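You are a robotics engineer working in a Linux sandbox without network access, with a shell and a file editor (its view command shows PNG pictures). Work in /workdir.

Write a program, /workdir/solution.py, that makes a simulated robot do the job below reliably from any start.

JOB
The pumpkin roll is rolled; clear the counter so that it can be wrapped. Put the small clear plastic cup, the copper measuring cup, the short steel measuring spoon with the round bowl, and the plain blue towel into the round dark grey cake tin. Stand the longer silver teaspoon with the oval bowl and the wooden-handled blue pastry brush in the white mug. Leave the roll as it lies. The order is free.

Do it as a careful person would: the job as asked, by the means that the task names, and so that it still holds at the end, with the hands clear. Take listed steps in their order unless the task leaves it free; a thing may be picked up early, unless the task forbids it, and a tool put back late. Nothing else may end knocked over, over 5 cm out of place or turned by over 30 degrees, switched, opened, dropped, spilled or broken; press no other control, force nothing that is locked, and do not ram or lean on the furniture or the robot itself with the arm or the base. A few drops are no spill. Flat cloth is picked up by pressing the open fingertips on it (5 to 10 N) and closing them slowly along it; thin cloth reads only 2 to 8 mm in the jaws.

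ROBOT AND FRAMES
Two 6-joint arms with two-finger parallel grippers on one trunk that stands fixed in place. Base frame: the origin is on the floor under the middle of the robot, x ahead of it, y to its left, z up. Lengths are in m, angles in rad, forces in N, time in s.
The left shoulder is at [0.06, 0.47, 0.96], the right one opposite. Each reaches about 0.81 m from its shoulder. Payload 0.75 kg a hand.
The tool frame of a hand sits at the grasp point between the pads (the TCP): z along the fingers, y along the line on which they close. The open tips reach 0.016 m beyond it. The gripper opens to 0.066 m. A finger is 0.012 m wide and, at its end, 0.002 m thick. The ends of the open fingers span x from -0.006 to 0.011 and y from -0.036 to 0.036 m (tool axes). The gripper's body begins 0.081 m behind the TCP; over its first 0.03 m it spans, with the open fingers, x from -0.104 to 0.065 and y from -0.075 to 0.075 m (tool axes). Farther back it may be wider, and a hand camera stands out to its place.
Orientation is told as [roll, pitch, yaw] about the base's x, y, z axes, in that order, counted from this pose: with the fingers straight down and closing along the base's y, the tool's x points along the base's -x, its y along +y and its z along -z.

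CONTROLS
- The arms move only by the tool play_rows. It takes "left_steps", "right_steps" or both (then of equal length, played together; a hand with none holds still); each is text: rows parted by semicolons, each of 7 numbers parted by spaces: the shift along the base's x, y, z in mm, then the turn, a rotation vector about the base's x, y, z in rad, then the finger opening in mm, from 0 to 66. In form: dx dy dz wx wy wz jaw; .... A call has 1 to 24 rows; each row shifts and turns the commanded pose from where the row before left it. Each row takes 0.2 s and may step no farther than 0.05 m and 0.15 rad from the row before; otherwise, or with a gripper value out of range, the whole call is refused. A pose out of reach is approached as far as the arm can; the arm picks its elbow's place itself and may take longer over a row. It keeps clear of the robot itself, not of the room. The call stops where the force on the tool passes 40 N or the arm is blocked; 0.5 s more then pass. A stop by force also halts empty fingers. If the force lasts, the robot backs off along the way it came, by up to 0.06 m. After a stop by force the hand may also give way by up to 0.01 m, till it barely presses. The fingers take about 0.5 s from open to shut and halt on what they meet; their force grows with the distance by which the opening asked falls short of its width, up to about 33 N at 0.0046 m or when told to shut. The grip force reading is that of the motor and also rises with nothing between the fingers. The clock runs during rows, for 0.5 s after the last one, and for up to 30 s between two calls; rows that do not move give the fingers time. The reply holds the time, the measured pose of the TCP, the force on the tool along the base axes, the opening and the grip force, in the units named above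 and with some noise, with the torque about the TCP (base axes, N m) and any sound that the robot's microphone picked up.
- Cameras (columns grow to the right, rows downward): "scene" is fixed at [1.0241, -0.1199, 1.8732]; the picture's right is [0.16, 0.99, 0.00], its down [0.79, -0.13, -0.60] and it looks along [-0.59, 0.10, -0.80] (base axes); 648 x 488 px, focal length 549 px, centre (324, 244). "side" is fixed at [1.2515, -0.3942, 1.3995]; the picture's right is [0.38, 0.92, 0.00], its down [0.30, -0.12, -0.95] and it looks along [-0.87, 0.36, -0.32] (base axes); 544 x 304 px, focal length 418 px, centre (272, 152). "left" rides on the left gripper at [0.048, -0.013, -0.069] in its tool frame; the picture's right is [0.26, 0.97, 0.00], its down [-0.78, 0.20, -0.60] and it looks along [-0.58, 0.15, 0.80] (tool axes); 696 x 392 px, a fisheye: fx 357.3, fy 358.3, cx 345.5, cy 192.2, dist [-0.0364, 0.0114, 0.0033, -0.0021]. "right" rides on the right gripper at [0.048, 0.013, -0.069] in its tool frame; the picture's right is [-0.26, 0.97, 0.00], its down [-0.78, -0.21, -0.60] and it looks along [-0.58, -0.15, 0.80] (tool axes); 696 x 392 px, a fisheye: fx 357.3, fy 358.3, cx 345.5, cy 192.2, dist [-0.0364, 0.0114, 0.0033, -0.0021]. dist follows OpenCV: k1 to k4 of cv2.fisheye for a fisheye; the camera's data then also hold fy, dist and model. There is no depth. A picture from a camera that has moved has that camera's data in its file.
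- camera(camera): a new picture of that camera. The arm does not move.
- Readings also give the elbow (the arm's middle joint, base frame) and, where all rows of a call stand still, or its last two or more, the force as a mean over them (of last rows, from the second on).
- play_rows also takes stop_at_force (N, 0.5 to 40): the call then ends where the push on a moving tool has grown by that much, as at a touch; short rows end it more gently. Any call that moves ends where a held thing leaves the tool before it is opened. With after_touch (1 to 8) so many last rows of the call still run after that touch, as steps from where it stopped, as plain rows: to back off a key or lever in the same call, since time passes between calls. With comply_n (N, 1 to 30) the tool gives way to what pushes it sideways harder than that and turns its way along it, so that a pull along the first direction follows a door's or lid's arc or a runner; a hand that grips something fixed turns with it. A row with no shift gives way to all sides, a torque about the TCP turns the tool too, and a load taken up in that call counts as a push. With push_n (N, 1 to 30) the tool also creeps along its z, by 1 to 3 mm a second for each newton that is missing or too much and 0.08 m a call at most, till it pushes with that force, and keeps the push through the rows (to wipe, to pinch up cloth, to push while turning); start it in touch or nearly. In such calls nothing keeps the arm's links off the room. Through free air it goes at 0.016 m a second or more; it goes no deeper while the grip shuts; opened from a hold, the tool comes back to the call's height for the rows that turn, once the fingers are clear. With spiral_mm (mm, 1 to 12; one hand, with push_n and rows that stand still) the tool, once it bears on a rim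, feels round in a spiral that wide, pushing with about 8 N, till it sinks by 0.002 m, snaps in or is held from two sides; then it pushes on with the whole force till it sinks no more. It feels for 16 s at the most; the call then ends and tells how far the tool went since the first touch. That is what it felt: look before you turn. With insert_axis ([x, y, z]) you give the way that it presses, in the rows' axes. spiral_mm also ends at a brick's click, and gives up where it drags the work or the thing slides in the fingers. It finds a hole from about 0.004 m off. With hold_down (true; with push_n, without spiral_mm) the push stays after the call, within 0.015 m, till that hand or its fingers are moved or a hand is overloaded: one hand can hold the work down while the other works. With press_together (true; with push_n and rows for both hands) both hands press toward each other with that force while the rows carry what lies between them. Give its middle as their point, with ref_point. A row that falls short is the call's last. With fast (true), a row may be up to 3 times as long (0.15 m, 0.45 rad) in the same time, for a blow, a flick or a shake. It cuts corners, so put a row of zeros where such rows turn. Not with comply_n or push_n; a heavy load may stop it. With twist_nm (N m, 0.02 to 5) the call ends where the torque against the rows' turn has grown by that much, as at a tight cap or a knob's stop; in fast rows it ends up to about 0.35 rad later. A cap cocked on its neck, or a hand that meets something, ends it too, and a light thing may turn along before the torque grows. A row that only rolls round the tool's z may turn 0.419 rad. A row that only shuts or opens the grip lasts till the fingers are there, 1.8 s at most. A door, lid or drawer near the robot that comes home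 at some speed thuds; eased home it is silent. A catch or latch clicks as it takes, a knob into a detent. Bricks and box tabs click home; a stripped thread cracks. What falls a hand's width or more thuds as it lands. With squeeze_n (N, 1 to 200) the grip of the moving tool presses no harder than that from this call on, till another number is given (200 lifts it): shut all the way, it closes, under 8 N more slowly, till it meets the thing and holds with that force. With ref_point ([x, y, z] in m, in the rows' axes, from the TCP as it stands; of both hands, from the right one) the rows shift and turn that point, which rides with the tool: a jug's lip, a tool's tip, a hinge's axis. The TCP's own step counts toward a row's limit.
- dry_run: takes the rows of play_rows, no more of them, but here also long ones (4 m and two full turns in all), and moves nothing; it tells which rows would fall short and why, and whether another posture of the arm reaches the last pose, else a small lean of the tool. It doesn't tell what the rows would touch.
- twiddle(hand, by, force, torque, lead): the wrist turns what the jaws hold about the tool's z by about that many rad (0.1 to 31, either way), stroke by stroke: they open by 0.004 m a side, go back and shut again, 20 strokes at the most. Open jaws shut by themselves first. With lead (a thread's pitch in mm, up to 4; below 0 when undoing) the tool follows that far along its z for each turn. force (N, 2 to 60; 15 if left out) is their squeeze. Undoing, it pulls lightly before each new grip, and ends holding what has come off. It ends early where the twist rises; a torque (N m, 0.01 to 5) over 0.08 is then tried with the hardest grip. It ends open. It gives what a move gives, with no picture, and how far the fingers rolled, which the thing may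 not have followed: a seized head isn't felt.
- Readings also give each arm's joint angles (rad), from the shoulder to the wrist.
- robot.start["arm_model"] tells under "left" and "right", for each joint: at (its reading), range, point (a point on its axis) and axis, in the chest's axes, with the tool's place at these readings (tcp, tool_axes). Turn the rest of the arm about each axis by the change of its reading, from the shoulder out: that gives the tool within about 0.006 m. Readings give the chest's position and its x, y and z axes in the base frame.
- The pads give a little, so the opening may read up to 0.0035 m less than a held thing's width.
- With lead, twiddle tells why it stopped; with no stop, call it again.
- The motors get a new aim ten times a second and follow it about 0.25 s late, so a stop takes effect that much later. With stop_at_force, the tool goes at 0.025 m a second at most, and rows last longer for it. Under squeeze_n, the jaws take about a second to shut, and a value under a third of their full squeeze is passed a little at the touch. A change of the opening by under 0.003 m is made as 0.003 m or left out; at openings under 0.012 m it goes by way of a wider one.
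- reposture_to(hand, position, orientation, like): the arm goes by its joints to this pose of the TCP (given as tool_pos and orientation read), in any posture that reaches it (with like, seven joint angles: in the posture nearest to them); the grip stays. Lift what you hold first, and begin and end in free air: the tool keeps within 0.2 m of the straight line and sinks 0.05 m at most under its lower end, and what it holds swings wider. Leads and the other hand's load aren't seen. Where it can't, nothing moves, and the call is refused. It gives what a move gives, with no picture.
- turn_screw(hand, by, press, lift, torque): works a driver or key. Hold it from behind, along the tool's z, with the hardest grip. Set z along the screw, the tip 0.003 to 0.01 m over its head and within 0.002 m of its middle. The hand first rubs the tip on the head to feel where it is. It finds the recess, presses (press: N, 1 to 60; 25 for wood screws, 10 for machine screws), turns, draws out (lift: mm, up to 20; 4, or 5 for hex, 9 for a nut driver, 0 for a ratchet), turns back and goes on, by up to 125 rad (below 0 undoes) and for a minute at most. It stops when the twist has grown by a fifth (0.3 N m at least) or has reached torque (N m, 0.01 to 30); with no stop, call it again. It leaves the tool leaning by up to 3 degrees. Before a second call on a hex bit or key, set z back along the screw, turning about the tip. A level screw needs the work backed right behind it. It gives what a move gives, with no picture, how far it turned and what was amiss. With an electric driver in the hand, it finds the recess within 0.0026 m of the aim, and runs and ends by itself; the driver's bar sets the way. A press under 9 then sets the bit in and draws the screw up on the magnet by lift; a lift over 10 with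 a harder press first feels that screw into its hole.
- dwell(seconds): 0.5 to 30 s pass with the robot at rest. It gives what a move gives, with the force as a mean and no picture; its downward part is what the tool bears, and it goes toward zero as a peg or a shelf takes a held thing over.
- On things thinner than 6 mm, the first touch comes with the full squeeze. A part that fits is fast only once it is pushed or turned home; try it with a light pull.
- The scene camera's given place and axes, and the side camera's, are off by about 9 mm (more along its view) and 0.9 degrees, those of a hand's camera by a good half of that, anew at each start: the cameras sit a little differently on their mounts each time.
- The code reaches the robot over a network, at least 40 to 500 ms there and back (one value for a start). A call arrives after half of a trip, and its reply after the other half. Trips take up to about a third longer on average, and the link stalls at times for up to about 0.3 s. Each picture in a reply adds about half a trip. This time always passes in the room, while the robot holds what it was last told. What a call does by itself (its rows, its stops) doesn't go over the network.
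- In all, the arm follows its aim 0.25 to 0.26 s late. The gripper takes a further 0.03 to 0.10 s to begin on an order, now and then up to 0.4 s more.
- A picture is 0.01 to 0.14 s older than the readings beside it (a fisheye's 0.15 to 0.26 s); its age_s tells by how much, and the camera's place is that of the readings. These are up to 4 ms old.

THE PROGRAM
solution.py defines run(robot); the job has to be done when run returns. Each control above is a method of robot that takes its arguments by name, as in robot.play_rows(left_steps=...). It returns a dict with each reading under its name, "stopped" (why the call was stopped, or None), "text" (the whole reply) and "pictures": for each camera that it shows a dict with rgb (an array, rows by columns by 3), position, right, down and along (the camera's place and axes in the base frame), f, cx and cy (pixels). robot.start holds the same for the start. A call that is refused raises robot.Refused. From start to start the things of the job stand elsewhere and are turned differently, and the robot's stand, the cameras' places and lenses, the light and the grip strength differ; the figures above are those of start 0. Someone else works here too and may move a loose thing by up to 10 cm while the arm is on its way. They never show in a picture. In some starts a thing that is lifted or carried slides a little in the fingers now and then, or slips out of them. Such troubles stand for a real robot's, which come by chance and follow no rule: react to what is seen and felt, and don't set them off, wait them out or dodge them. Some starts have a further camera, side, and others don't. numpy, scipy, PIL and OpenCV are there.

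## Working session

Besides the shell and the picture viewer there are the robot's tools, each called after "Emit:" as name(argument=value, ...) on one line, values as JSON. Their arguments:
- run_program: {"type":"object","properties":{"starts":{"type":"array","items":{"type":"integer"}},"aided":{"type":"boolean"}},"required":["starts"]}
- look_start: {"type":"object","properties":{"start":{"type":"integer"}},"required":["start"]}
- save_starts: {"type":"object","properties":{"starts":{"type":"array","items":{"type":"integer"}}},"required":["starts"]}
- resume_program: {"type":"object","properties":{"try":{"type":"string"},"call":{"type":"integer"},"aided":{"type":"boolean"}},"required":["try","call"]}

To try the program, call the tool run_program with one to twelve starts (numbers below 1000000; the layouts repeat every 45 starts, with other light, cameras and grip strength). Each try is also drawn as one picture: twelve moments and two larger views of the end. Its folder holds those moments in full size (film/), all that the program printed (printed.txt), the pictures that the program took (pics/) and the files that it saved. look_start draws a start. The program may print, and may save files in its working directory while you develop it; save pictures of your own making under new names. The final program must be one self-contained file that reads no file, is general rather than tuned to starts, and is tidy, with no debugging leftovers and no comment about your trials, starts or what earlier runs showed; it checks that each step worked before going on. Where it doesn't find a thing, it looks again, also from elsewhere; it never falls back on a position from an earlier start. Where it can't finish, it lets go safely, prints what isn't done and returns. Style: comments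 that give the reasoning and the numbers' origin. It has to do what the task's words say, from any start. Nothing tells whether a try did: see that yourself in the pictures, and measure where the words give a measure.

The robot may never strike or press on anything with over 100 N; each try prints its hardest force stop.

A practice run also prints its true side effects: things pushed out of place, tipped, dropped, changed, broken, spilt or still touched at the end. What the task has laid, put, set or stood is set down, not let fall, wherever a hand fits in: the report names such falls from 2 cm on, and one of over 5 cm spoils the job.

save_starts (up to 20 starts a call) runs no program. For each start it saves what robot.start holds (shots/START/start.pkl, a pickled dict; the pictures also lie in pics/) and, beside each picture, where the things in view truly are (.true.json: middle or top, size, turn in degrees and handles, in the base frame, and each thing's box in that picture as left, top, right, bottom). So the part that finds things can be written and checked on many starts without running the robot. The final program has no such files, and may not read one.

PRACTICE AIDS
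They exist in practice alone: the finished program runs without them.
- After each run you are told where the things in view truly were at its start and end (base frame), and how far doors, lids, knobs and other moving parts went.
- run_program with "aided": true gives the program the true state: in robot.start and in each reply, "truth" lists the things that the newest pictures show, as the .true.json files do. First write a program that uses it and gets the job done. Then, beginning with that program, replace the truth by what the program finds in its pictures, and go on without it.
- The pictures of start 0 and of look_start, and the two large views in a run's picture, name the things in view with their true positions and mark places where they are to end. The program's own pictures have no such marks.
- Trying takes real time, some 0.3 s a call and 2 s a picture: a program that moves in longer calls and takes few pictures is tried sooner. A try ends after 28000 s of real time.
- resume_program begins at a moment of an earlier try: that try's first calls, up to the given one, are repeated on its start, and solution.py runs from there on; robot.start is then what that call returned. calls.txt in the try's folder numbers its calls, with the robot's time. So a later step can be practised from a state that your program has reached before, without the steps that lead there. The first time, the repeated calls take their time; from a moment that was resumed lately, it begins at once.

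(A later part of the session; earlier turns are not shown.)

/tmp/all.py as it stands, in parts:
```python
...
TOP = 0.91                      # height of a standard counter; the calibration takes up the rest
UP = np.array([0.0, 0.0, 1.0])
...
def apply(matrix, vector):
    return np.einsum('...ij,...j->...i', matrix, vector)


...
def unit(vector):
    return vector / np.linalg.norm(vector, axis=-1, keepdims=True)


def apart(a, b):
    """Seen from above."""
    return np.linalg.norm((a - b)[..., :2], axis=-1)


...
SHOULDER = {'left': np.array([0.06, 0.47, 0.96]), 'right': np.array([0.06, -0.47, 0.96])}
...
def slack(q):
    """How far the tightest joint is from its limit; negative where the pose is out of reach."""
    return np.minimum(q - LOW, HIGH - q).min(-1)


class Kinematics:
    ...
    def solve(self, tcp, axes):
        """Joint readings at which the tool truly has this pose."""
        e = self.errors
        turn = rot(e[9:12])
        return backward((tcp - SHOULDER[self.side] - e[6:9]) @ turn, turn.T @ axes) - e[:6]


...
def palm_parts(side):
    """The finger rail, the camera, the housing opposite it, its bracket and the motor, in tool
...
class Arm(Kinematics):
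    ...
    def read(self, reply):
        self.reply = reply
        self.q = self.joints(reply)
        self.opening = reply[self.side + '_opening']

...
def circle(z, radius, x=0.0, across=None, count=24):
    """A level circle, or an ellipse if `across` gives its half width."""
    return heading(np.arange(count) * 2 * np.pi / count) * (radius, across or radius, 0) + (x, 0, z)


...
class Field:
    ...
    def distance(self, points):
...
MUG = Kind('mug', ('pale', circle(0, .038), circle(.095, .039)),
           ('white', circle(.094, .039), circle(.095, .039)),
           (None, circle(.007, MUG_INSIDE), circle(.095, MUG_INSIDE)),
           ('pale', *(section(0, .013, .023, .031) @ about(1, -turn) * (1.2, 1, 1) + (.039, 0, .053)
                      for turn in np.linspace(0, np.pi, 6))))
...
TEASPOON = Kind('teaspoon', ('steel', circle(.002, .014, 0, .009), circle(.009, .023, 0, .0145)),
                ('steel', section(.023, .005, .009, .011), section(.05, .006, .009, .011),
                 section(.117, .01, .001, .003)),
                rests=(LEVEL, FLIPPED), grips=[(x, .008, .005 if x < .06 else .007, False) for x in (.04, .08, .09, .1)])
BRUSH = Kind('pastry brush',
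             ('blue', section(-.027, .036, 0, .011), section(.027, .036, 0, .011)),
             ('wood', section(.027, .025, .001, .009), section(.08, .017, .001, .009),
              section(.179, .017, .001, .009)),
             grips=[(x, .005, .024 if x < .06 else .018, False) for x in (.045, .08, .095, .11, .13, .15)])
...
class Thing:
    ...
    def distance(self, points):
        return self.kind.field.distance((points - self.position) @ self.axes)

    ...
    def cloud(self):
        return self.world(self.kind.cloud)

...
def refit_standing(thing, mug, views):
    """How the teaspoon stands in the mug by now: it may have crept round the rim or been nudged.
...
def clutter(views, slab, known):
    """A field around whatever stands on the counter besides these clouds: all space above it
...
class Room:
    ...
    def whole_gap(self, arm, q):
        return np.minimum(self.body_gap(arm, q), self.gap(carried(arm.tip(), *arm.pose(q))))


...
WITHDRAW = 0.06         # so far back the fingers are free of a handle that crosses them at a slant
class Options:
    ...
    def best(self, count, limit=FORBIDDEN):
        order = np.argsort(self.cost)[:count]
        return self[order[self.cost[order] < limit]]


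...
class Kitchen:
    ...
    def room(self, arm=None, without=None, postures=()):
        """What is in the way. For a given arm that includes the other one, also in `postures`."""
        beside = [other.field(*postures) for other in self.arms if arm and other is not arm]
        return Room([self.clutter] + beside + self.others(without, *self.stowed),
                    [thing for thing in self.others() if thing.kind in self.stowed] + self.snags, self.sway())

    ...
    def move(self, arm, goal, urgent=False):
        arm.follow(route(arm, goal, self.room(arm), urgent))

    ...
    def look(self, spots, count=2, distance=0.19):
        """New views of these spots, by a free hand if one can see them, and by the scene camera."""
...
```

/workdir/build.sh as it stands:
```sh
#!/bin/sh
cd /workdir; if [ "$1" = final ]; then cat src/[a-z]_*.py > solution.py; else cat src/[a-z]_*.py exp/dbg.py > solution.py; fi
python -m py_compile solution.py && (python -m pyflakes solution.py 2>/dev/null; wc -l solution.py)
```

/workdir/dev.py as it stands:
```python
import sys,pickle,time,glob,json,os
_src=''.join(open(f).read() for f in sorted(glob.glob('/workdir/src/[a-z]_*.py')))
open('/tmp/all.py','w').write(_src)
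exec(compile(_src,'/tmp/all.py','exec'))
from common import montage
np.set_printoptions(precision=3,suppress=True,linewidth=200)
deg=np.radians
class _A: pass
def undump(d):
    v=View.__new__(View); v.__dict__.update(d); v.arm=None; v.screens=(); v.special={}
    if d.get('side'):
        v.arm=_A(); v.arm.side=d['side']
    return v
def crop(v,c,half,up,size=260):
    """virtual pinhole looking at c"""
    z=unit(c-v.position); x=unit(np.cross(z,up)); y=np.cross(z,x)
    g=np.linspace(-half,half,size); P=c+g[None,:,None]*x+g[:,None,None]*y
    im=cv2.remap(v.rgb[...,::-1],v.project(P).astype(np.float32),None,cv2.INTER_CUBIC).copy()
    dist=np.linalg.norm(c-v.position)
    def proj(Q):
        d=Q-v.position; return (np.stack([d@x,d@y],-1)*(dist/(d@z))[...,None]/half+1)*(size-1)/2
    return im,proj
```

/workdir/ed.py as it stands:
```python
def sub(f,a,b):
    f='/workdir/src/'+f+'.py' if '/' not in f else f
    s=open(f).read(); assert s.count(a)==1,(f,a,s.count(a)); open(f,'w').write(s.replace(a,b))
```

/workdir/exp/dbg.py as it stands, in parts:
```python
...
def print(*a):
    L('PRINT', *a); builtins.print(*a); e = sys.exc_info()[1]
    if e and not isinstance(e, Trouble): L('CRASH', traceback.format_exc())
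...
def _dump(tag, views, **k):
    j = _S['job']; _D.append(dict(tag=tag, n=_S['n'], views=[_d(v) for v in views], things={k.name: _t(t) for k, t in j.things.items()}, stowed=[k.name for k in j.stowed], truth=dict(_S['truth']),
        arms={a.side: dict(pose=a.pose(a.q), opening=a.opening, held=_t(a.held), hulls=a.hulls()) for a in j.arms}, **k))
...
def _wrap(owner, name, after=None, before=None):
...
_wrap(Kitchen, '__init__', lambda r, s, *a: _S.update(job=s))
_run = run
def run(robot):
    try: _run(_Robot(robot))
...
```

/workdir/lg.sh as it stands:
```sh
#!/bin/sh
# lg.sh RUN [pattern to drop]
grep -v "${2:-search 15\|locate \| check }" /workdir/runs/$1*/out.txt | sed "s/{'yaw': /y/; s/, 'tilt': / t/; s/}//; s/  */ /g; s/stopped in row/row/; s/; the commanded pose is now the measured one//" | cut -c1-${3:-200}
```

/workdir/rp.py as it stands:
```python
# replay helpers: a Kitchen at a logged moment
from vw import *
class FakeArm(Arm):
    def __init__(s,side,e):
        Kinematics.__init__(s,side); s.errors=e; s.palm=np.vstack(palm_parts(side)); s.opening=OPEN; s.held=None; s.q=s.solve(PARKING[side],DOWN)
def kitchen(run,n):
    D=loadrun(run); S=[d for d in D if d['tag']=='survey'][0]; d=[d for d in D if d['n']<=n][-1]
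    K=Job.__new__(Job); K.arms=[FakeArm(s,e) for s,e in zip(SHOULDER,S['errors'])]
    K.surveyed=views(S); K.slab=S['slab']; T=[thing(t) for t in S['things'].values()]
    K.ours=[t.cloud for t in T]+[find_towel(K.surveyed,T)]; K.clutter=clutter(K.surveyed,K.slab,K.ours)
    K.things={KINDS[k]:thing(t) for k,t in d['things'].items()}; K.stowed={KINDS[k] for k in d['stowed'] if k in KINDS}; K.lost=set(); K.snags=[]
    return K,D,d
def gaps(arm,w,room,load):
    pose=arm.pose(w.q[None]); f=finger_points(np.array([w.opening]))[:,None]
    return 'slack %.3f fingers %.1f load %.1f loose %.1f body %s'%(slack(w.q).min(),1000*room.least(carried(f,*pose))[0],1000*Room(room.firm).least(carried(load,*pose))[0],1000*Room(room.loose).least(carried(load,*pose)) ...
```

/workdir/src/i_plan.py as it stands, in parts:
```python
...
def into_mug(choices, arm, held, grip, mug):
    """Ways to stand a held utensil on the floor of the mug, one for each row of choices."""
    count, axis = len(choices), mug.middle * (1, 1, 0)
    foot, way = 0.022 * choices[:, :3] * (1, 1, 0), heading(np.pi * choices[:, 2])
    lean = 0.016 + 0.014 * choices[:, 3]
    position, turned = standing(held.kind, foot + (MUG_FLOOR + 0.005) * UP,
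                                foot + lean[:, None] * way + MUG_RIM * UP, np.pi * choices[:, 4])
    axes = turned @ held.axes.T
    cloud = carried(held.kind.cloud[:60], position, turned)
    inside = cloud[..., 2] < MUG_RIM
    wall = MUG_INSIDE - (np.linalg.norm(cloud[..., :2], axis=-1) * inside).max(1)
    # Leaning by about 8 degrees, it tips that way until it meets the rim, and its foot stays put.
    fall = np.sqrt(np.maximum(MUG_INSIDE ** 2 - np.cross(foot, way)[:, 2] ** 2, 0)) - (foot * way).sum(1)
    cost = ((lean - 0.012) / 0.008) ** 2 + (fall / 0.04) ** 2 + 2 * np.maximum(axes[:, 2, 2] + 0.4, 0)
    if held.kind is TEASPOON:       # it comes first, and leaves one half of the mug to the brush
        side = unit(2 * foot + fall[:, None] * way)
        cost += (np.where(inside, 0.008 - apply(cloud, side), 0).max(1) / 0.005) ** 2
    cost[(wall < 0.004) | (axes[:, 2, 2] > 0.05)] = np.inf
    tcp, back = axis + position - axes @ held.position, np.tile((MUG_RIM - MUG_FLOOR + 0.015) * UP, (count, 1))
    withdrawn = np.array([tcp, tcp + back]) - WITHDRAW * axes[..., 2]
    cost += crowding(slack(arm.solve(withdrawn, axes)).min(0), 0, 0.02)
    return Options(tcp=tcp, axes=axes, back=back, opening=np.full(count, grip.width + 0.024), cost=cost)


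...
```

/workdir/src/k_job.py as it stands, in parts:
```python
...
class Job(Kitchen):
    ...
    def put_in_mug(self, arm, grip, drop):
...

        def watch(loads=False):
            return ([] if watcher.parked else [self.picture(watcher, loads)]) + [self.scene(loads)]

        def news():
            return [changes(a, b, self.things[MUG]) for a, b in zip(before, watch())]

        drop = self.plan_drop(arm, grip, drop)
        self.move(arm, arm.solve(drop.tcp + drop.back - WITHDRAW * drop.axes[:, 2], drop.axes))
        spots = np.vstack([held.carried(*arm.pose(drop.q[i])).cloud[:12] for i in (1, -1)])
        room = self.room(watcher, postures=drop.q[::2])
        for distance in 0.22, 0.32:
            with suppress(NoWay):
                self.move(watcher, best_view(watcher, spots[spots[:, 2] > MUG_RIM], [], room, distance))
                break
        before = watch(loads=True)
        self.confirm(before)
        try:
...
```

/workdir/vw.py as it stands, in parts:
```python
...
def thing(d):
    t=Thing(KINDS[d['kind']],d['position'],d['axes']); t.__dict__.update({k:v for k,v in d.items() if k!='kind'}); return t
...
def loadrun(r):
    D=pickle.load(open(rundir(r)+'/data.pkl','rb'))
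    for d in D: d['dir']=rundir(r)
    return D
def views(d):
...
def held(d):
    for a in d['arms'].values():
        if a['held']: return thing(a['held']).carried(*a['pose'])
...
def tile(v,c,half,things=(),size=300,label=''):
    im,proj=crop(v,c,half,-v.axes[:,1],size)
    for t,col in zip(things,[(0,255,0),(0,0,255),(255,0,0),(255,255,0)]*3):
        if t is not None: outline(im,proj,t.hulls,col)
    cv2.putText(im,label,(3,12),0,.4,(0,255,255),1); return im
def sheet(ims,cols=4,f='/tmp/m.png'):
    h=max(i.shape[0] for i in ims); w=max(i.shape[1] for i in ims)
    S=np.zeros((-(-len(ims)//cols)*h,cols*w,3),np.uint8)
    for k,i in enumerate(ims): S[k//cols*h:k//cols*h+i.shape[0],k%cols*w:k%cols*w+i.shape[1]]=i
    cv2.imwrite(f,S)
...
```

View /tmp/m.png

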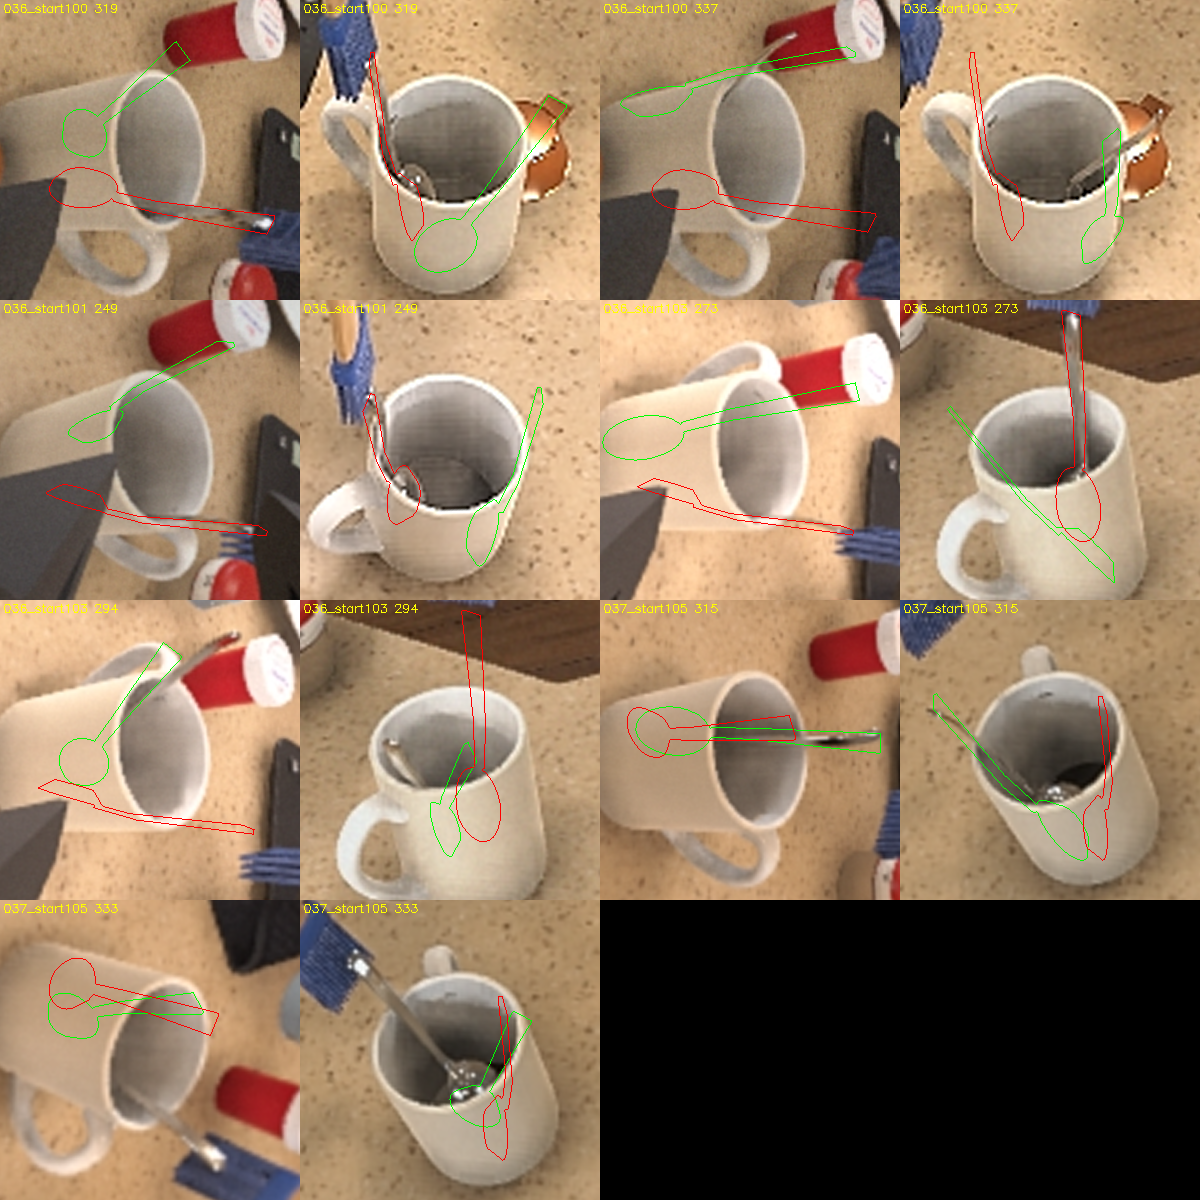

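```bash
cd /workdir && python - <<'EOF'
from ed import sub
sub('k_job', '''        self.move(arm, arm.solve(drop.tcp + drop.back - WITHDRAW * drop.axes[:, 2], drop.axes))
''', '''        # Meanwhile it waits a little back, and high enough to be clear of the teaspoon's handle.
        waits = arm.solve(drop.tcp + drop.back - WITHDRAW * drop.axes[:, 2] + np.linspace(0, 0.07 * UP, 8), drop.axes)
        gaps = np.minimum(self.room(arm).whole_gap(arm, waits), 0.025)
        self.move(arm, waits[np.argmax(gaps - (slack(waits) < 0))])
''')
sub('i_plan', '''    if held.kind is TEASPOON:       # it comes first, and leaves one half of the mug to the brush
        side = unit(2 * foot + fall[:, None] * way)
        cost += (np.where(inside, 0.008 - apply(cloud, side), 0).max(1) / 0.005) ** 2
''', '''    if held.kind is TEASPOON:       # it comes first, and leaves a half of the mug to the brush: best the near one
        side = unit(2 * foot + fall[:, None] * way)
        cost += (np.where(inside, 0.008 - apply(cloud, side), 0).max(1) / 0.005) ** 2
        cost += 1 - side @ unit(mug.middle - SHOULDER[arm.side])
''')
s=open('exp/dbg.py').read()
s=s.replace("_run = run\n", '''def _mug(s, kind, *a):
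    if kind is BRUSH and TEASPOON in s.stowed and (not _S.get('mugged') or s.snags):
        _S['mugged'] = 1; _dump('mug', s.look(s.things[MUG].position + circle(0.06, 0.015), 2))
_wrap(Job, 'stow', None, _mug)
_run = run
''')
open('exp/dbg.py','w').write(s)
EOF
./build.sh
```

```text
2388 solution.py
```

Emit:
run_program(starts=[100,107,110,112,113,114], aided=true)

```text
start 100: the program ran to its end; ended at 660 s after 341 calls; force stops 0; side effects: none; picture: runs/038_start100/film.png
truly, at the start (base frame, m): small clear cup middle [0.645, 0.117, 0.936], turned 132.0 degrees; cake tin middle [0.555, 0.3, 0.947], turned 90.0 degrees; copper measuring cup middle [0.668, 0.079, 0.925], turned 78.0 degrees; steel measuring spoon middle [0.55, 0.134, 0.917], turned 90.0 degrees; plain tea towel middle [0.569, 0.51, 0.912], its own corners [[0.671, 0.429, 0.91], [0.672, 0.435, 0.912], [0.664, 0.433, 0.914], [0.662, 0.431, 0.916]], 26% lying open; teaspoon middle [0.456, 0.112, 0.917], turned -81.0 degrees; mug middle [0.646, -0.129, 0.957], turned -153.0 degrees; pastry brush middle [0.48, 0.01, 0.916], turned 180.0 degrees; dial middle [0.61, -0.31, 0.958], turned to 0.0 degrees (shut 0.0, open 355.0); kitchen timer middle [0.61, -0.31, 0.927], turned 100.0 degrees; stand mixer speed dial middle [0.675, -0.667, 1.198], turned to 0.0 degrees (shut 0.0, open 120.0)
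truly, at the end (base frame, m): small clear cup middle [0.626, 0.294, 0.938], turned -172.0 degrees; cake tin middle [0.555, 0.3, 0.947], turned 90.0 degrees; copper measuring cup middle [0.544, 0.248, 0.929], turned 15.0 degrees; steel measuring spoon middle [0.55, 0.34, 0.917], turned -148.0 degrees; plain tea towel middle [0.557, 0.287, 0.938], its own corners [[0.616, 0.245, 0.914], [0.644, 0.316, 0.958], [0.641, 0.321, 0.951], [0.642, 0.317, 0.961]], 12% lying open; teaspoon middle [0.636, -0.126, 0.983], turned 18.0 degrees; mug middle [0.646, -0.129, 0.957], turned -153.0 degrees; pastry brush middle [0.635, -0.124, 1.014], turned 15.0 degrees; dial middle [0.61, -0.31, 0.958], turned to 0.0 degrees (shut 0.0, open 355.0); kitchen timer middle [0.61, -0.31, 0.927], turned 100.0 degrees; pumpkin roll middle [0.58, 0.681, 0.945]
truly, parts that move: dial turns from 0 (shut) to 355 (open) degrees: 0 at the start, 0 to 0 on the way, 0 at the end; stand mixer speed dial turns from 0 (shut) to 120 (open) degrees: 0 at the start, 0 to 0 on the way, 0 at the end; kitchen scale tare button slides from 0 (shut) to 2 (open) mm: -0 at the start, -0 to -0 on the way, -0 at the end; stand mixer head turns from 0 (shut) to 50 (open) degrees: -0 at the start, -0 to -0 on the way, -0 at the end; tap lever turns from 0 (shut) to 55 (open) degrees: 0 at the start, 0 to 0 on the way, 0 at the end
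The counter is cleared.

start 107: the program ran to its end; ended at 720 s after 310 calls; force stops 0; side effects: none; picture: runs/038_start107/film.png
truly, at the start (base frame, m): small clear cup middle [0.545, 0.067, 0.936], turned 132.0 degrees; cake tin middle [0.455, 0.25, 0.947], turned 90.0 degrees; copper measuring cup middle [0.568, 0.029, 0.925], turned 78.0 degrees; steel measuring spoon middle [0.45, 0.084, 0.917], turned 90.0 degrees; plain tea towel middle [0.469, 0.46, 0.912], its own corners [[0.571, 0.379, 0.91], [0.572, 0.385, 0.912], [0.564, 0.383, 0.914], [0.562, 0.381, 0.916]], 26% lying open; teaspoon middle [0.352, 0.056, 0.917], turned -54.0 degrees; mug middle [0.567, -0.179, 0.957], turned -141.0 degrees; pastry brush middle [0.397, -0.053, 0.916], turned 175.0 degrees; dial middle [0.51, -0.36, 0.958], turned to 0.0 degrees (shut 0.0, open 355.0); kitchen timer middle [0.51, -0.36, 0.927], turned 100.0 degrees; stand mixer speed dial middle [0.575, -0.717, 1.198], turned to 0.0 degrees (shut 0.0, open 120.0); kitchen scale middle [0.59, -0.51, 0.919], turned 90.0 degrees; kitchen scale tare button middle [0.676, -0.455, 0.929], slid to -0.0 (shut 0.0, open 0.002); left sink cover middle [0.57, 0.257, 0.903], turned 90.0 degrees
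truly, at the end (base frame, m): small clear cup middle [0.436, 0.179, 0.931], turned 36.0 degrees; cake tin middle [0.455, 0.25, 0.947], turned 90.0 degrees; copper measuring cup middle [0.501, 0.261, 0.929], turned 146.0 degrees; steel measuring spoon middle [0.437, 0.274, 0.917], turned -97.0 degrees; plain tea towel middle [0.452, 0.256, 0.94], its own corners [[0.495, 0.282, 0.915], [0.5, 0.307, 0.915], [0.488, 0.317, 0.915], [0.449, 0.313, 0.919]], 13% lying open; teaspoon middle [0.601, -0.15, 0.984], turned -145.0 degrees; mug middle [0.567, -0.179, 0.957], turned -142.0 degrees; pastry brush middle [0.596, -0.142, 1.009], turned -126.0 degrees; dial middle [0.509, -0.366, 0.958], turned to -0.0 degrees (shut 0.0, open 355.0); kitchen timer middle [0.509, -0.366, 0.927], turned 109.0 degrees; pumpkin roll middle [0.48, 0.631, 0.945]; right sink cover middle [0.57, 0.553, 0.903], turned 90.0 degrees; left sink cover middle [0.57, 0.257, 0.903], turned 90.0 degrees; kitchen scale middle [0.59, -0.51, 0.919], turned 90.0 degrees; stand mixer speed dial middle [0.575, -0.717, 1.198], turned to 0.0 degrees (shut 0.0, open 120.0)
truly, parts that move: dial turns from 0 (shut) to 355 (open) degrees: 0 at the start, 0 to 0 on the way, -0 at the end; stand mixer speed dial turns from 0 (shut) to 120 (open) degrees: 0 at the start, 0 to 0 on the way, 0 at the end; kitchen scale tare button slides from 0 (shut) to 2 (open) mm: -0 at the start, -0 to -0 on the way, -0 at the end
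The counter is cleared.

start 110: the program ran to its end; ended at 644 s after 319 calls; force stops 0; side effects: none; picture: runs/038_start110/film.png
truly, at the start (base frame, m): small clear cup middle [0.545, 0.068, 0.936], turned 132.0 degrees; cake tin middle [0.455, 0.25, 0.947], turned 90.0 degrees; copper measuring cup middle [0.568, 0.029, 0.925], turned 78.0 degrees; steel measuring spoon middle [0.45, 0.084, 0.917], turned 90.0 degrees; plain tea towel middle [0.469, 0.46, 0.912], its own corners [[0.571, 0.379, 0.91], [0.572, 0.385, 0.912], [0.564, 0.384, 0.914], [0.562, 0.381, 0.916]], 26% lying open; teaspoon middle [0.35, 0.03, 0.917], turned -180.0 degrees; mug middle [0.506, -0.221, 0.957], turned -173.0 degrees; pastry brush middle [0.38, -0.04, 0.916], turned -180.0 degrees; pumpkin roll middle [0.48, 0.632, 0.945]; right sink cover middle [0.569, 0.553, 0.903], turned 90.0 degrees; dial middle [0.51, -0.36, 0.958], turned to 0.0 degrees (shut 0.0, open 355.0); steel handled bowl middle [0.427, 0.801, 0.984], turned -110.0 degrees; kitchen timer middle [0.51, -0.36, 0.927], turned 100.0 degrees; left sink cover middle [0.569, 0.257, 0.903], turned 90.0 degrees
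truly, at the end (base frame, m): small clear cup middle [0.492, 0.217, 0.94], turned 81.0 degrees; cake tin middle [0.455, 0.25, 0.947], turned 90.0 degrees; copper measuring cup middle [0.418, 0.22, 0.929], turned -12.0 degrees; steel measuring spoon middle [0.471, 0.289, 0.92], turned -42.0 degrees; plain tea towel middle [0.451, 0.256, 0.94], its own corners [[0.388, 0.273, 0.92], [0.399, 0.261, 0.924], [0.399, 0.261, 0.926], [0.372, 0.223, 0.952]], 12% lying open; teaspoon middle [0.55, -0.214, 0.983], turned -170.0 degrees; mug middle [0.506, -0.221, 0.957], turned -173.0 degrees; pastry brush middle [0.556, -0.221, 1.014], turned -179.0 degrees; dial middle [0.51, -0.36, 0.958], turned to 0.0 degrees (shut 0.0, open 355.0); kitchen timer middle [0.51, -0.36, 0.927], turned 100.0 degrees; pumpkin roll middle [0.48, 0.632, 0.945]; kitchen scale middle [0.59, -0.51, 0.919], turned 90.0 degrees; right sink cover middle [0.569, 0.553, 0.903], turned 90.0 degrees; left sink cover middle [0.569, 0.257, 0.903], turned 90.0 degrees
truly, parts that move: dial turns from 0 (shut) to 355 (open) degrees: 0 at the start, 0 to 0 on the way, 0 at the end; stand mixer speed dial turns from 0 (shut) to 120 (open) degrees: 0 at the start, 0 to 0 on the way, 0 at the end; kitchen scale tare button slides from 0 (shut) to 2 (open) mm: -0 at the start, -0 to -0 on the way, -0 at the end; tap lever turns from 0 (shut) to 55 (open) degrees: 0 at the start, 0 to 0 on the way, 0 at the end
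the fingers missed the teaspoon
The counter is cleared.

start 112: the program ran to its end; ended at 674 s after 340 calls; force stops 0; side effects: none; picture: runs/038_start112/film.png
truly, at the start (base frame, m): small clear cup middle [0.645, 0.067, 0.936], turned 132.0 degrees; cake tin middle [0.555, 0.25, 0.947], turned 90.0 degrees; copper measuring cup middle [0.668, 0.029, 0.925], turned 78.0 degrees; steel measuring spoon middle [0.55, 0.084, 0.917], turned 90.0 degrees; plain tea towel middle [0.569, 0.46, 0.912], its own corners [[0.671, 0.379, 0.91], [0.672, 0.385, 0.912], [0.664, 0.383, 0.914], [0.662, 0.381, 0.916]], 26% lying open; teaspoon middle [0.447, 0.079, 0.917], turned 177.0 degrees; mug middle [0.662, -0.199, 0.957], turned 7.0 degrees; pastry brush middle [0.48, -0.04, 0.916], turned 180.0 degrees; dial middle [0.61, -0.36, 0.958], turned to 0.0 degrees (shut 0.0, open 355.0); pumpkin roll middle [0.58, 0.631, 0.945]; kitchen timer middle [0.61, -0.36, 0.927], turned 100.0 degrees; stand mixer speed dial middle [0.675, -0.717, 1.198], turned to 0.0 degrees (shut 0.0, open 120.0)
truly, at the end (base frame, m): small clear cup middle [0.621, 0.229, 0.937], turned 175.0 degrees; cake tin middle [0.555, 0.25, 0.947], turned 90.0 degrees; copper measuring cup middle [0.546, 0.194, 0.929], turned 12.0 degrees; steel measuring spoon middle [0.548, 0.294, 0.921], turned 174.0 degrees; plain tea towel middle [0.562, 0.234, 0.944], its own corners [[0.606, 0.183, 0.914], [0.609, 0.194, 0.914], [0.609, 0.195, 0.916], [0.64, 0.269, 0.914]], 10% lying open; teaspoon middle [0.665, -0.216, 0.983], turned 103.0 degrees; mug middle [0.662, -0.199, 0.957], turned 7.0 degrees; pastry brush middle [0.609, -0.198, 1.018], turned 1.0 degrees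; dial middle [0.61, -0.36, 0.958], turned to 0.0 degrees (shut 0.0, open 355.0); kitchen timer middle [0.61, -0.36, 0.927], turned 100.0 degrees; pumpkin roll middle [0.58, 0.631, 0.945]
truly, parts that move: dial turns from 0 (shut) to 355 (open) degrees: 0 at the start, 0 to 0 on the way, 0 at the end; stand mixer speed dial turns from 0 (shut) to 120 (open) degrees: 0 at the start, 0 to 0 on the way, 0 at the end; kitchen scale tare button slides from 0 (shut) to 2 (open) mm: -0 at the start, -0 to -0 on the way, -0 at the end; tap lever turns from 0 (shut) to 55 (open) degrees: 0 at the start, 0 to 0 on the way, 0 at the end
The counter is cleared.

start 113: the program ran to its end; ended at 537 s after 292 calls; force stops 0; side effects: none; picture: runs/038_start113/film.png
truly, at the start (base frame, m): small clear cup middle [0.545, 0.167, 0.936], turned 132.0 degrees; cake tin middle [0.455, 0.35, 0.947], turned 90.0 degrees; copper measuring cup middle [0.568, 0.129, 0.925], turned 78.0 degrees; steel measuring spoon middle [0.45, 0.184, 0.917], turned 90.0 degrees; plain tea towel middle [0.469, 0.56, 0.912], its own corners [[0.571, 0.479, 0.91], [0.572, 0.485, 0.912], [0.564, 0.483, 0.914], [0.562, 0.481, 0.916]], 26% lying open; teaspoon middle [0.346, 0.169, 0.917], turned 129.0 degrees; mug middle [0.567, -0.022, 0.957], turned 89.0 degrees; pastry brush middle [0.38, 0.06, 0.916], turned 180.0 degrees; stand mixer speed dial middle [0.575, -0.617, 1.198], turned to 0.0 degrees (shut 0.0, open 120.0); dial middle [0.51, -0.26, 0.958], turned to 0.0 degrees (shut 0.0, open 355.0); kitchen timer middle [0.51, -0.26, 0.927], turned 100.0 degrees; kitchen scale middle [0.59, -0.41, 0.919], turned 90.0 degrees; left sink cover middle [0.57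, 0.357, 0.903], turned 90.0 degrees; stand mixer head middle [0.649, -0.69, 1.196], turned to -0.0 degrees (shut 0.0, open 50.0); stand mixer middle [0.66, -0.69, 1.022], turned 90.0 degrees
truly, at the end (base frame, m): small clear cup middle [0.526, 0.351, 0.934], turned -154.0 degrees; cake tin middle [0.455, 0.35, 0.947], turned 90.0 degrees; copper measuring cup middle [0.441, 0.394, 0.929], turned -119.0 degrees; steel measuring spoon middle [0.44, 0.345, 0.917], turned 29.0 degrees; plain tea towel middle [0.467, 0.343, 0.942], its own corners [[0.509, 0.286, 0.914], [0.502, 0.299, 0.914], [0.518, 0.312, 0.914], [0.535, 0.319, 0.916]], 10% lying open; teaspoon middle [0.589, -0.053, 0.983], turned 143.0 degrees; mug middle [0.567, -0.022, 0.957], turned 89.0 degrees; pastry brush middle [0.592, -0.054, 1.013], turned 153.0 degrees; dial middle [0.51, -0.26, 0.958], turned to 0.0 degrees (shut 0.0, open 355.0); stand mixer speed dial middle [0.575, -0.617, 1.198], turned to 0.0 degrees (shut 0.0, open 120.0); kitchen timer middle [0.51, -0.26, 0.927], turned 100.0 degrees; left sink cover middle [0.57, 0.357, 0.903], turned 90.0 degrees; kitchen scale middle [0.59, -0.41, 0.919], turned 90.0 degrees; pumpkin roll middle [0.48, 0.731, 0.945]; right sink cover middle [0.57, 0.653, 0.903], turned 90.0 degrees
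truly, parts that move: stand mixer speed dial turns from 0 (shut) to 120 (open) degrees: 0 at the start, 0 to 0 on the way, 0 at the end; dial turns from 0 (shut) to 355 (open) degrees: 0 at the start, 0 to 0 on the way, 0 at the end; stand mixer head turns from 0 (shut) to 50 (open) degrees: -0 at the start, -0 to -0 on the way, -0 at the end; kitchen scale tare button slides from 0 (shut) to 2 (open) mm: -0 at the start, -0 to -0 on the way, -0 at the end; tap lever turns from 0 (shut) to 55 (open) degrees: 0 at the start, 0 to 0 on the way, 0 at the end
no longer in its place: copper cup
The counter is cleared.

start 114: the program ran to its end; ended at 644 s after 296 calls; force stops 0; side effects: none; picture: runs/038_start114/film.png
truly, at the start (base frame, m): small clear cup middle [0.595, 0.167, 0.936], turned 132.0 degrees; cake tin middle [0.505, 0.35, 0.947], turned 90.0 degrees; copper measuring cup middle [0.618, 0.129, 0.925], turned 78.0 degrees; steel measuring spoon middle [0.5, 0.184, 0.917], turned 90.0 degrees; plain tea towel middle [0.519, 0.56, 0.912], its own corners [[0.621, 0.479, 0.91], [0.622, 0.485, 0.912], [0.614, 0.483, 0.914], [0.612, 0.481, 0.916]], 26% lying open; teaspoon middle [0.42, 0.161, 0.917], turned -61.0 degrees; mug middle [0.551, -0.093, 0.957], turned 157.0 degrees; pastry brush middle [0.43, 0.06, 0.916], turned 180.0 degrees; stand mixer speed dial middle [0.625, -0.617, 1.198], turned to 0.0 degrees (shut 0.0, open 120.0); dial middle [0.56, -0.26, 0.958], turned to 0.0 degrees (shut 0.0, open 355.0); kitchen timer middle [0.56, -0.26, 0.927], turned 100.0 degrees; kitchen scale middle [0.64, -0.41, 0.919], turned 90.0 degrees
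truly, at the end (base frame, m): small clear cup middle [0.553, 0.325, 0.937], turned 91.0 degrees; cake tin middle [0.505, 0.35, 0.947], turned 90.0 degrees; copper measuring cup middle [0.488, 0.303, 0.929], turned 2.0 degrees; steel measuring spoon middle [0.478, 0.384, 0.921], turned 17.0 degrees; plain tea towel middle [0.499, 0.347, 0.941], its own corners [[0.445, 0.303, 0.94], [0.448, 0.3, 0.948], [0.447, 0.307, 0.949], [0.444, 0.309, 0.949]], 11% lying open; teaspoon middle [0.543, -0.084, 0.985], turned -25.0 degrees; mug middle [0.551, -0.093, 0.957], turned 156.0 degrees; pastry brush middle [0.567, -0.135, 1.018], turned 81.0 degrees; dial middle [0.56, -0.26, 0.958], turned to 0.0 degrees (shut 0.0, open 355.0); kitchen timer middle [0.56, -0.26, 0.927], turned 100.0 degrees; stand mixer speed dial middle [0.625, -0.617, 1.198], turned to 0.0 degrees (shut 0.0, open 120.0); left sink cover middle [0.62, 0.357, 0.903], turned 90.0 degrees; kitchen scale middle [0.64, -0.41, 0.919], turned 90.0 degrees; pumpkin roll middle [0.53, 0.731, 0.945]
truly, parts that move: stand mixer speed dial turns from 0 (shut) to 120 (open) degrees: 0 at the start, 0 to 0 on the way, 0 at the end; dial turns from 0 (shut) to 355 (open) degrees: 0 at the start, 0 to 0 on the way, 0 at the end; kitchen scale tare button slides from 0 (shut) to 2 (open) mm: -0 at the start, -0 to -0 on the way, -0 at the end; tap lever turns from 0 (shut) to 55 (open) degrees: 0 at the start, 0 to 0 on the way, 0 at the end
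The counter is cleared.
```

```bash
cd /workdir && ./lg.sh 038_start107 'search \| check \|locate ' 170 | sed -n '/stow teaspoon/,/audit/p'; ./lg.sh 038_start110 'search \| check \|locate ' 170 | sed -n '/stow teaspoon/,/stow pastry/p'; python t_snag2.py | grep ^038; python t_snag4.py | grep ^038
cat > t_re2.py <<'EOF'
from vw import *
ims=[]; sel=sys.argv[1:]
for r in sorted(glob.glob('runs/0[34]*')):
    if not os.path.exists(r+'/data.pkl') or int(r[5:8])<38: continue
    D=loadrun(r[5:]+('' if len(glob.glob(r+'*'))==1 else '/.'))
    for d in D:
        if d['tag']!='mug': continue
        V=views(d); ts=thing(d['things']['teaspoon']); m=thing(d['things']['mug']); c=np.array(d['truth']['teaspoon']['centre'])
        bb=lambda t:(t.cloud.min(0)+t.cloud.max(0))/2
        t0=time.time(); best,old=refit_standing(ts,m,V); dt=time.time()-t0
        print('%-14s %3d nv %d old off %2.0f sc %.2f | new off %2.0f dz %2.0f sc %.2f seen %.2f  %.0fs'%(r[5:],d['n'],len(V),1000*apart(bb(ts),c),old.score,1000*apart(bb(best),c),1000*(bb(best)-c)[2],best.score,best.seen,dt),flush=True)
        if not sel or r[5:] in sel: ims+=[tile(v,m.middle+(0,0,.04),.075,[best,ts],label='%s %d'%(r[5:],d['n'])) for v in V[:2]]
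if ims: sheet(ims)
EOF
python t_re2.py
```

```text
[145 339s] === stow teaspoon
[152 353s] direct inf None 1s
[154 362s] relay 2.8 ('left', 'tilt 0 roll 0 cost 0.4 open 27', 'teaspoon [352.6 141.7 914.5] yaw -93 rest 0') 5s
[161 381s] reach miss [-0.2 -0.6 1.7] turn [-0.2 -0.1 -0.3] F [ 5.8 -10.3 15.2]
[162 382s] shut opening 7.0 grip 32.4
[165 388s] lifted opening 7.0
[169 399s] reach miss [-2. 0.6 -1.4] turn [0.1 0.2 0.1] F [ 2.7 -5.5 7.5]
[169 399s] let go at opening 7.0
[171 404s] === stow teaspoon
[178 416s] direct 1.8 ('right', 'tilt 26 roll 0 cost 0.6 open 27', 'x 0.080', 'drop', 'tilt 56 roll 0 cost 1.2 open 31') 1s
[186 437s] reach miss [ 0.1 -2. 2.4] turn [-0.3 0.4 0.1] F [ 3.4 4. 14.7]
[187 439s] shut opening 6.4 grip 32.8
[190 445s] lifted opening 6.4
[190 445s] drop tilt 56 roll 1 cost 0.9 open 31 [ 598.5 -157.2 1031.3] lean 7 end 1
[196 460s] drop tilt 56 roll 0 cost 0.9 open 31 [ 599. -157.6 1031.3] lean 7 end 1
[200 466s] in hand teaspoon [ 598.1 -159.3 1049.1] sc 0.43 seen 1.13 shift [ 1.6 -0. -3.1] turn [-0. 1.7 -0. ] TRUE@200 [ 594. -155. 1099.] y-139.0 t83 0s
[204 475s] reach miss [-0.4 0.6 -2.1] turn [-0.1 0. 0.1] F [3.2 1.8 5.6]
[204 475s] let go at opening 6.4
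[210 484s] standing teaspoon [ 606.4 -149.3 939.6] sc 0.27 seen 0.87 [ 612.5 -143.4 981.3] TRUE@210 [ 600. -149. 984.] y-141.0 t74 1s
[219 505s] === stow pastry brush
[226 518s] direct 5.6 ('right', 'tilt 2 roll 0 cost 0.8 open 38', 'x 0.080', 'drop', 'tilt 80 roll 1 cost 4.8 open 41') 2s
[233 535s] reach miss [0.2 1.3 2.7] turn [0.3 0.2 0.1] F [ 8.1 11.1 14.3]
[234 536s] shut opening 17.4 grip 32.9
[237 542s] lifted opening 17.4
[237 542s] drop tilt 81 roll -2 cost 4.2 open 41 [ 593.5 -167.9 1027. ] lean 11 end 1
[244 564s] drop tilt 81 roll -2 cost 4.2 open 41 [ 594.3 -168.5 1026.9] lean 11 end 1
[248 570s] in hand pastry brush [ 589.7 -166.1 1046.9] sc 0.42 seen 1.23 shift [0. 0. 0.] turn [-0. 0. 0.] TRUE@248 [ 592. -159. 1120.] y-140.0 t79 0s
[252 580s] reach miss [ 1.1 -1.7 -0.5] turn [ 0. 0.1 -0.4] F [2.1 1. 5.1]
[252 580s] let go at opening 17.1
[258 588s] standing pastry brush [ 589.5 -157.2 941.8] sc 0.21 seen 0.84 [ 605.1 -142.6 993.8] TRUE@258 [ 596. -142. 1009.] y-126.0 t59 2s
[258 588s] === audit
[143 294s] === stow teaspoon
[150 306s] direct 8.1 ('right', 'tilt 11 roll 11 cost 6.0 open 27', 'x 0.090', 'drop', 'tilt 85 roll 3 cost 2.2 open 31') 2s
[158 327s] reach miss [ 1.6 -1.9 2.4] turn [-0.3 -0.1 -0.1] F [-0.6 -2.7 8.7]
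[159 328s] shut opening 1.8 grip 32.8
[161 331s] PRINT the fingers missed the teaspoon
[161 331s] let go at opening 26.6
[162 333s] === stow teaspoon
[169 344s] direct 13.2 ('right', 'tilt 14 roll 5 cost 2.3 open 27', 'x 0.080', 'drop', 'tilt 91 roll -13 cost 10.8 open 31') 1s
[171 353s] relay 3.0 ('left', 'tilt 22 roll 0 cost 0.6 open 27', 'teaspoon [344.1 103.2 914.5] yaw -62 rest 0') 11s
[178 375s] reach miss [-0. -0.9 1. ] turn [-0. -0. -0.2] F [ 0.9 -5.3 8.9]
[179 376s] shut opening 6.8 grip 33.3
[182 381s] lifted opening 6.5
[186 389s] reach miss [ 2. 0.3 -0.2] turn [0.1 0.1 0.5] F [ 4. -4.9 8.6]
[186 389s] let go at opening 6.5
[188 392s] === stow teaspoon
[195 403s] direct 1.8 ('right', 'tilt 35 roll 0 cost 1.1 open 27', 'x 0.090', 'drop', 'tilt 48 roll -4 cost 0.7 open 31') 1s
[203 421s] reach miss [-0.1 -0.1 2.6] turn [0.2 0.1 0.2] F [ 3.2 -0.2 10.3]
[204 422s] shut opening 6.8 grip 33.3
[207 427s] lifted opening 6.8
[207 427s] drop tilt 47 roll -1 cost 0.7 open 31 [ 536.3 -220.7 1039.4] lean 7 end 1
[213 441s] drop tilt 47 roll -1 cost 0.7 open 31 [ 536.3 -220.7 1039.4] lean 7 end 1
[217 446s] in hand teaspoon [ 532.1 -222.1 1050.3] sc 0.27 seen 0.96 shift [ 1. -0. -5.1] turn [0. 2.6 0. ] TRUE@217 [ 542. -213. 1096.] y-179.0 t84 0s
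[217 446s] drop tilt 50 roll 0 cost 0.7 open 31 [ 537.5 -223.1 1036.6] lean 7 end 1
[221 450s] in hand teaspoon [ 538.2 -222.3 1049.4] sc 0.27 seen 0.95 shift [ 0. -0. -0.] turn [ 0. 0. -0.] TRUE@221 [ 546. -216. 1094.] y154.0 t87 0s
[225 458s] reach miss [0. 0.8 0.2] turn [-0.1 -0.3 -0.2] F [2. 2.3 7. ]
[225 458s] let go at opening 6.8
[231 465s] standing teaspoon [ 546.4 -224.7 939.6] sc 0.24 seen 0.55 [ 554.9 -224.5 981.3] TRUE@231 [ 553. -213. 985.] y-172.0 t79 1s
[240 484s] === stow pastry brush
038_start100 280 z   0.2 | tea z 986 r 26 tilt 103 age  0 belief off  4 | foot along  -7 across   3 width-dir angle 83 lean along 0.21 across -0.07
038_start107 248 z  -0.5 | tea z 984 r 20 tilt  74 age  0 belief off 13 | foot along  -5 across   2 width-dir angle 84 lean along 0.20 across -0.06
038_start110 269 z   1.3 | tea z 985 r 33 tilt  79 age  0 belief off 13 | foot along  -9 across   6 width-dir angle 59 lean along 0.08 across -0.13
038_start112 272 z  -1.0 | tea z 983 r 24 tilt  76 age  0 belief off  5 | foot along -11 across   2 width-dir angle 59 lean along -0.03 across 0.12
038_start113 239 z  -0.8 | tea z 984 r 28 tilt  75 age  0 belief off  5 | foot along -13 across   4 width-dir angle 84 lean along 0.23 across -0.08
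038_start114 253 z   0.3 | tea z 985 r 28 tilt 106 age  0 belief off  8 | foot along -11 across   6 width-dir angle 18 lean along 0.04 across 0.12
038_start100   right az   15 face -1.00 | foot  -17    0 lean -0.06  0.02 | first  -26    3 z986 t103 | later  -26    3 z986 t103 | moved  0 dn  66| brush right az   17
038_start107   right az   46 face -0.99 | foot    8   -1 lean  0.16  0.00 | first   19    5 z984 t 74 | later   19    5 z984 t 74 | moved  0 dn  38| brush right az   55
038_start110   right az    6 face -0.99 | foot   14    2 lean  0.12  0.00 | first   32   10 z985 t 79 | later   32   10 z985 t 79 | moved  0 dn  38| brush right az   -8
038_start112   right az   14 face -0.99 | foot   18    0 lean  0.05 -0.12 | first   15  -18 z983 t 76 | later   15  -18 z983 t 76 | moved  0 dn  65| brush right az   -2
038_start113   left  az  -29 face -1.00 | foot    9    2 lean  0.08 -0.01 | first   28    1 z984 t 75 | later   28    1 z984 t 75 | moved  0 dn  37| brush left az  -20
038_start114   left  az  -26 face -0.99 | foot  -10    2 lean -0.10 -0.03 | first  -27    4 z985 t106 | later  -27    4 z985 t106 | moved  0 dn  66| brush right az   71
038_start100   223 nv 3 old off  4 sc 0.23 | new off  1 dz -1 sc 0.26 seen 1.01  3s
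038_start107   219 nv 3 old off 13 sc 0.27 | new off  6 dz -1 sc 0.33 seen 1.69  3s
038_start110   240 nv 3 old off 13 sc 0.17 | new off  5 dz -1 sc 0.27 seen 1.40  3s
038_start112   214 nv 3 old off  5 sc 0.08 | new off  9 dz -3 sc 0.19 seen 1.71  3s
038_start113   211 nv 3 old off  5 sc 0.14 | new off  3 dz  3 sc 0.26 seen 1.39  3s
038_start114   197 nv 3 old off  8 sc 0.14 | new off 14 dz -6 sc 0.28 seen 1.18  3s
```

View /tmp/m.png

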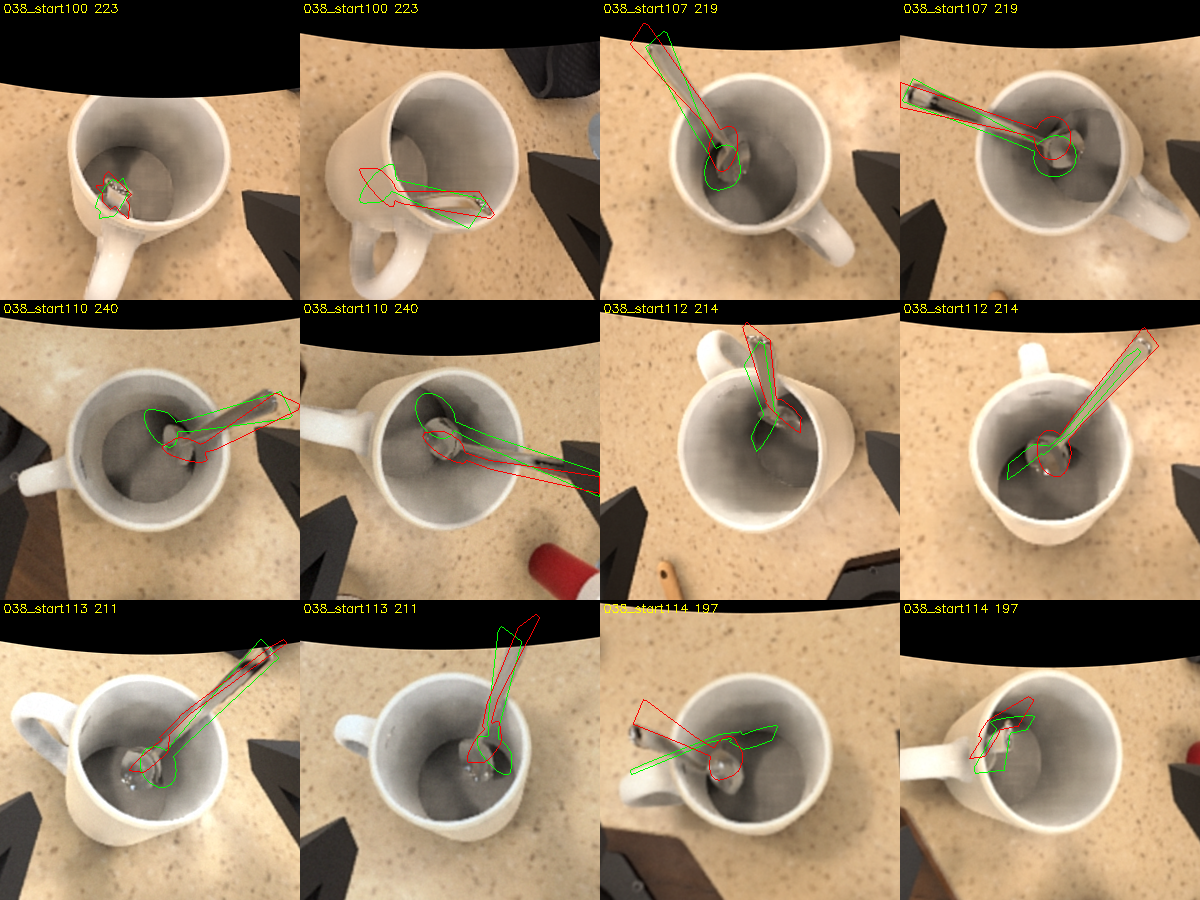

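```bash
cd /workdir && cat > t_tm.py <<'EOF'
from rp import *
K,D,d=kitchen('038_start107',252)
last=None
for d in D:
    t=d['truth'].get('kitchen timer')
    if t and t['centre']!=last: print(d['n'],d['tag'],t); last=t['centre']
print(D[-1]['truth']['dial'])
c=np.array([.51,-.36,0])
g=np.arange(-.06,.061,.01)
zs=TOP+np.arange(0,.12,.004)
for x in g:
    print('%5.2f'%x,' '.join('%3.0f'%(1000*(max([z for z in zs if K.clutter.distance(np.array([[c[0]+x,c[1]+y,z]]))[0]<0],default=TOP)-TOP)) for y in g))
for d in D:
    if d['tag'] in('held','standing') and d['n']>240:
        a=d['arms']['right']; tcp,ax=a['pose']; print(d['n'],tcp,ax)
d=[d for d in D if d['n']==248][0]; tcp,ax=d['arms']['right']['pose']; tcp=tcp-(0,0,.103)
P=tcp+np.vstack(palm_parts('right'))@ax.T; k=np.argsort(P[:,2])[:6]; print(P[k]); print(K.clutter.distance(P).min(), P[K.clutter.distance(P).argmin()])
EOF
python t_tm.py
```

```text
50 check {'name': 'kitchen timer', 'centre': [0.51, -0.36, 0.927], 'size': [0.062, 0.062, 0.034], 'yaw': 100.0, 'tilt': 0, 'foot_top_z': [0.91, 0.944], 'n': 50}
258 standing {'name': 'kitchen timer', 'centre': [0.509, -0.366, 0.927], 'size': [0.062, 0.062, 0.034], 'yaw': 109.0, 'tilt': 0, 'foot_top_z': [0.91, 0.944], 'n': 258}
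{'name': 'dial', 'centre': [0.509, -0.366, 0.958], 'moves': 'turns', 'axis': [0.0, 0.0, -1.0], 'pivot': [0.509, -0.366, 0.949], 'now': -0.0, 'shut_open': [0.0, 355.0], 'n': 309}
-0.06   0   0   0   0   0   0   0   0   0   0   0   0   0
-0.05   0   0   0   0   0   0   0   0   0   0   0   0   0
-0.04   0   0   0   0   0   0   0   0   0   0   0   0   0
-0.03   0   0   0   0   0   0   0   0   0   0   0   0   0
-0.02   0   0   0   0   0   0  40  40  36   0   0   0   0
-0.01   0   0   0   0  60  68  68  68  68  60   0   0   0
 0.00  40   0   0  52  64  68  68  68  68  68   0   0   0
 0.01  56   0   0  56  64  68  68  68  68  68   0   0   0
 0.02  60   0   0  56  64  68  68  68  68  68   0   0   0
 0.03  72   0   0  32  64  64  68  68  64  56   0   0   0
 0.04  80   0   0   0  40  56  64  64  56   0   0   0   0
 0.05  96   0   0   0   0   0   0   0   0   0   0   0   0
 0.06 100   0   0   0   0   0   0   0   0   0   0   0   0
248 [ 0.594 -0.166  1.125] [[ 0.133  0.818  0.56 ]
 [ 0.11  -0.573  0.812]
 [ 0.985 -0.046 -0.166]]
258 [ 0.561 -0.219  1.035] [[ 0.131  0.815  0.565]
 [ 0.102 -0.578  0.81 ]
 [ 0.986 -0.048 -0.159]]
[[ 0.544 -0.272  0.932]
 [ 0.534 -0.265  0.933]
 [ 0.524 -0.258  0.933]
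 [ 0.514 -0.252  0.934]
 [ 0.536 -0.283  0.935]
 [ 0.505 -0.245  0.935]]
0.017285145819187164 [ 0.522 -0.305  0.939]
```

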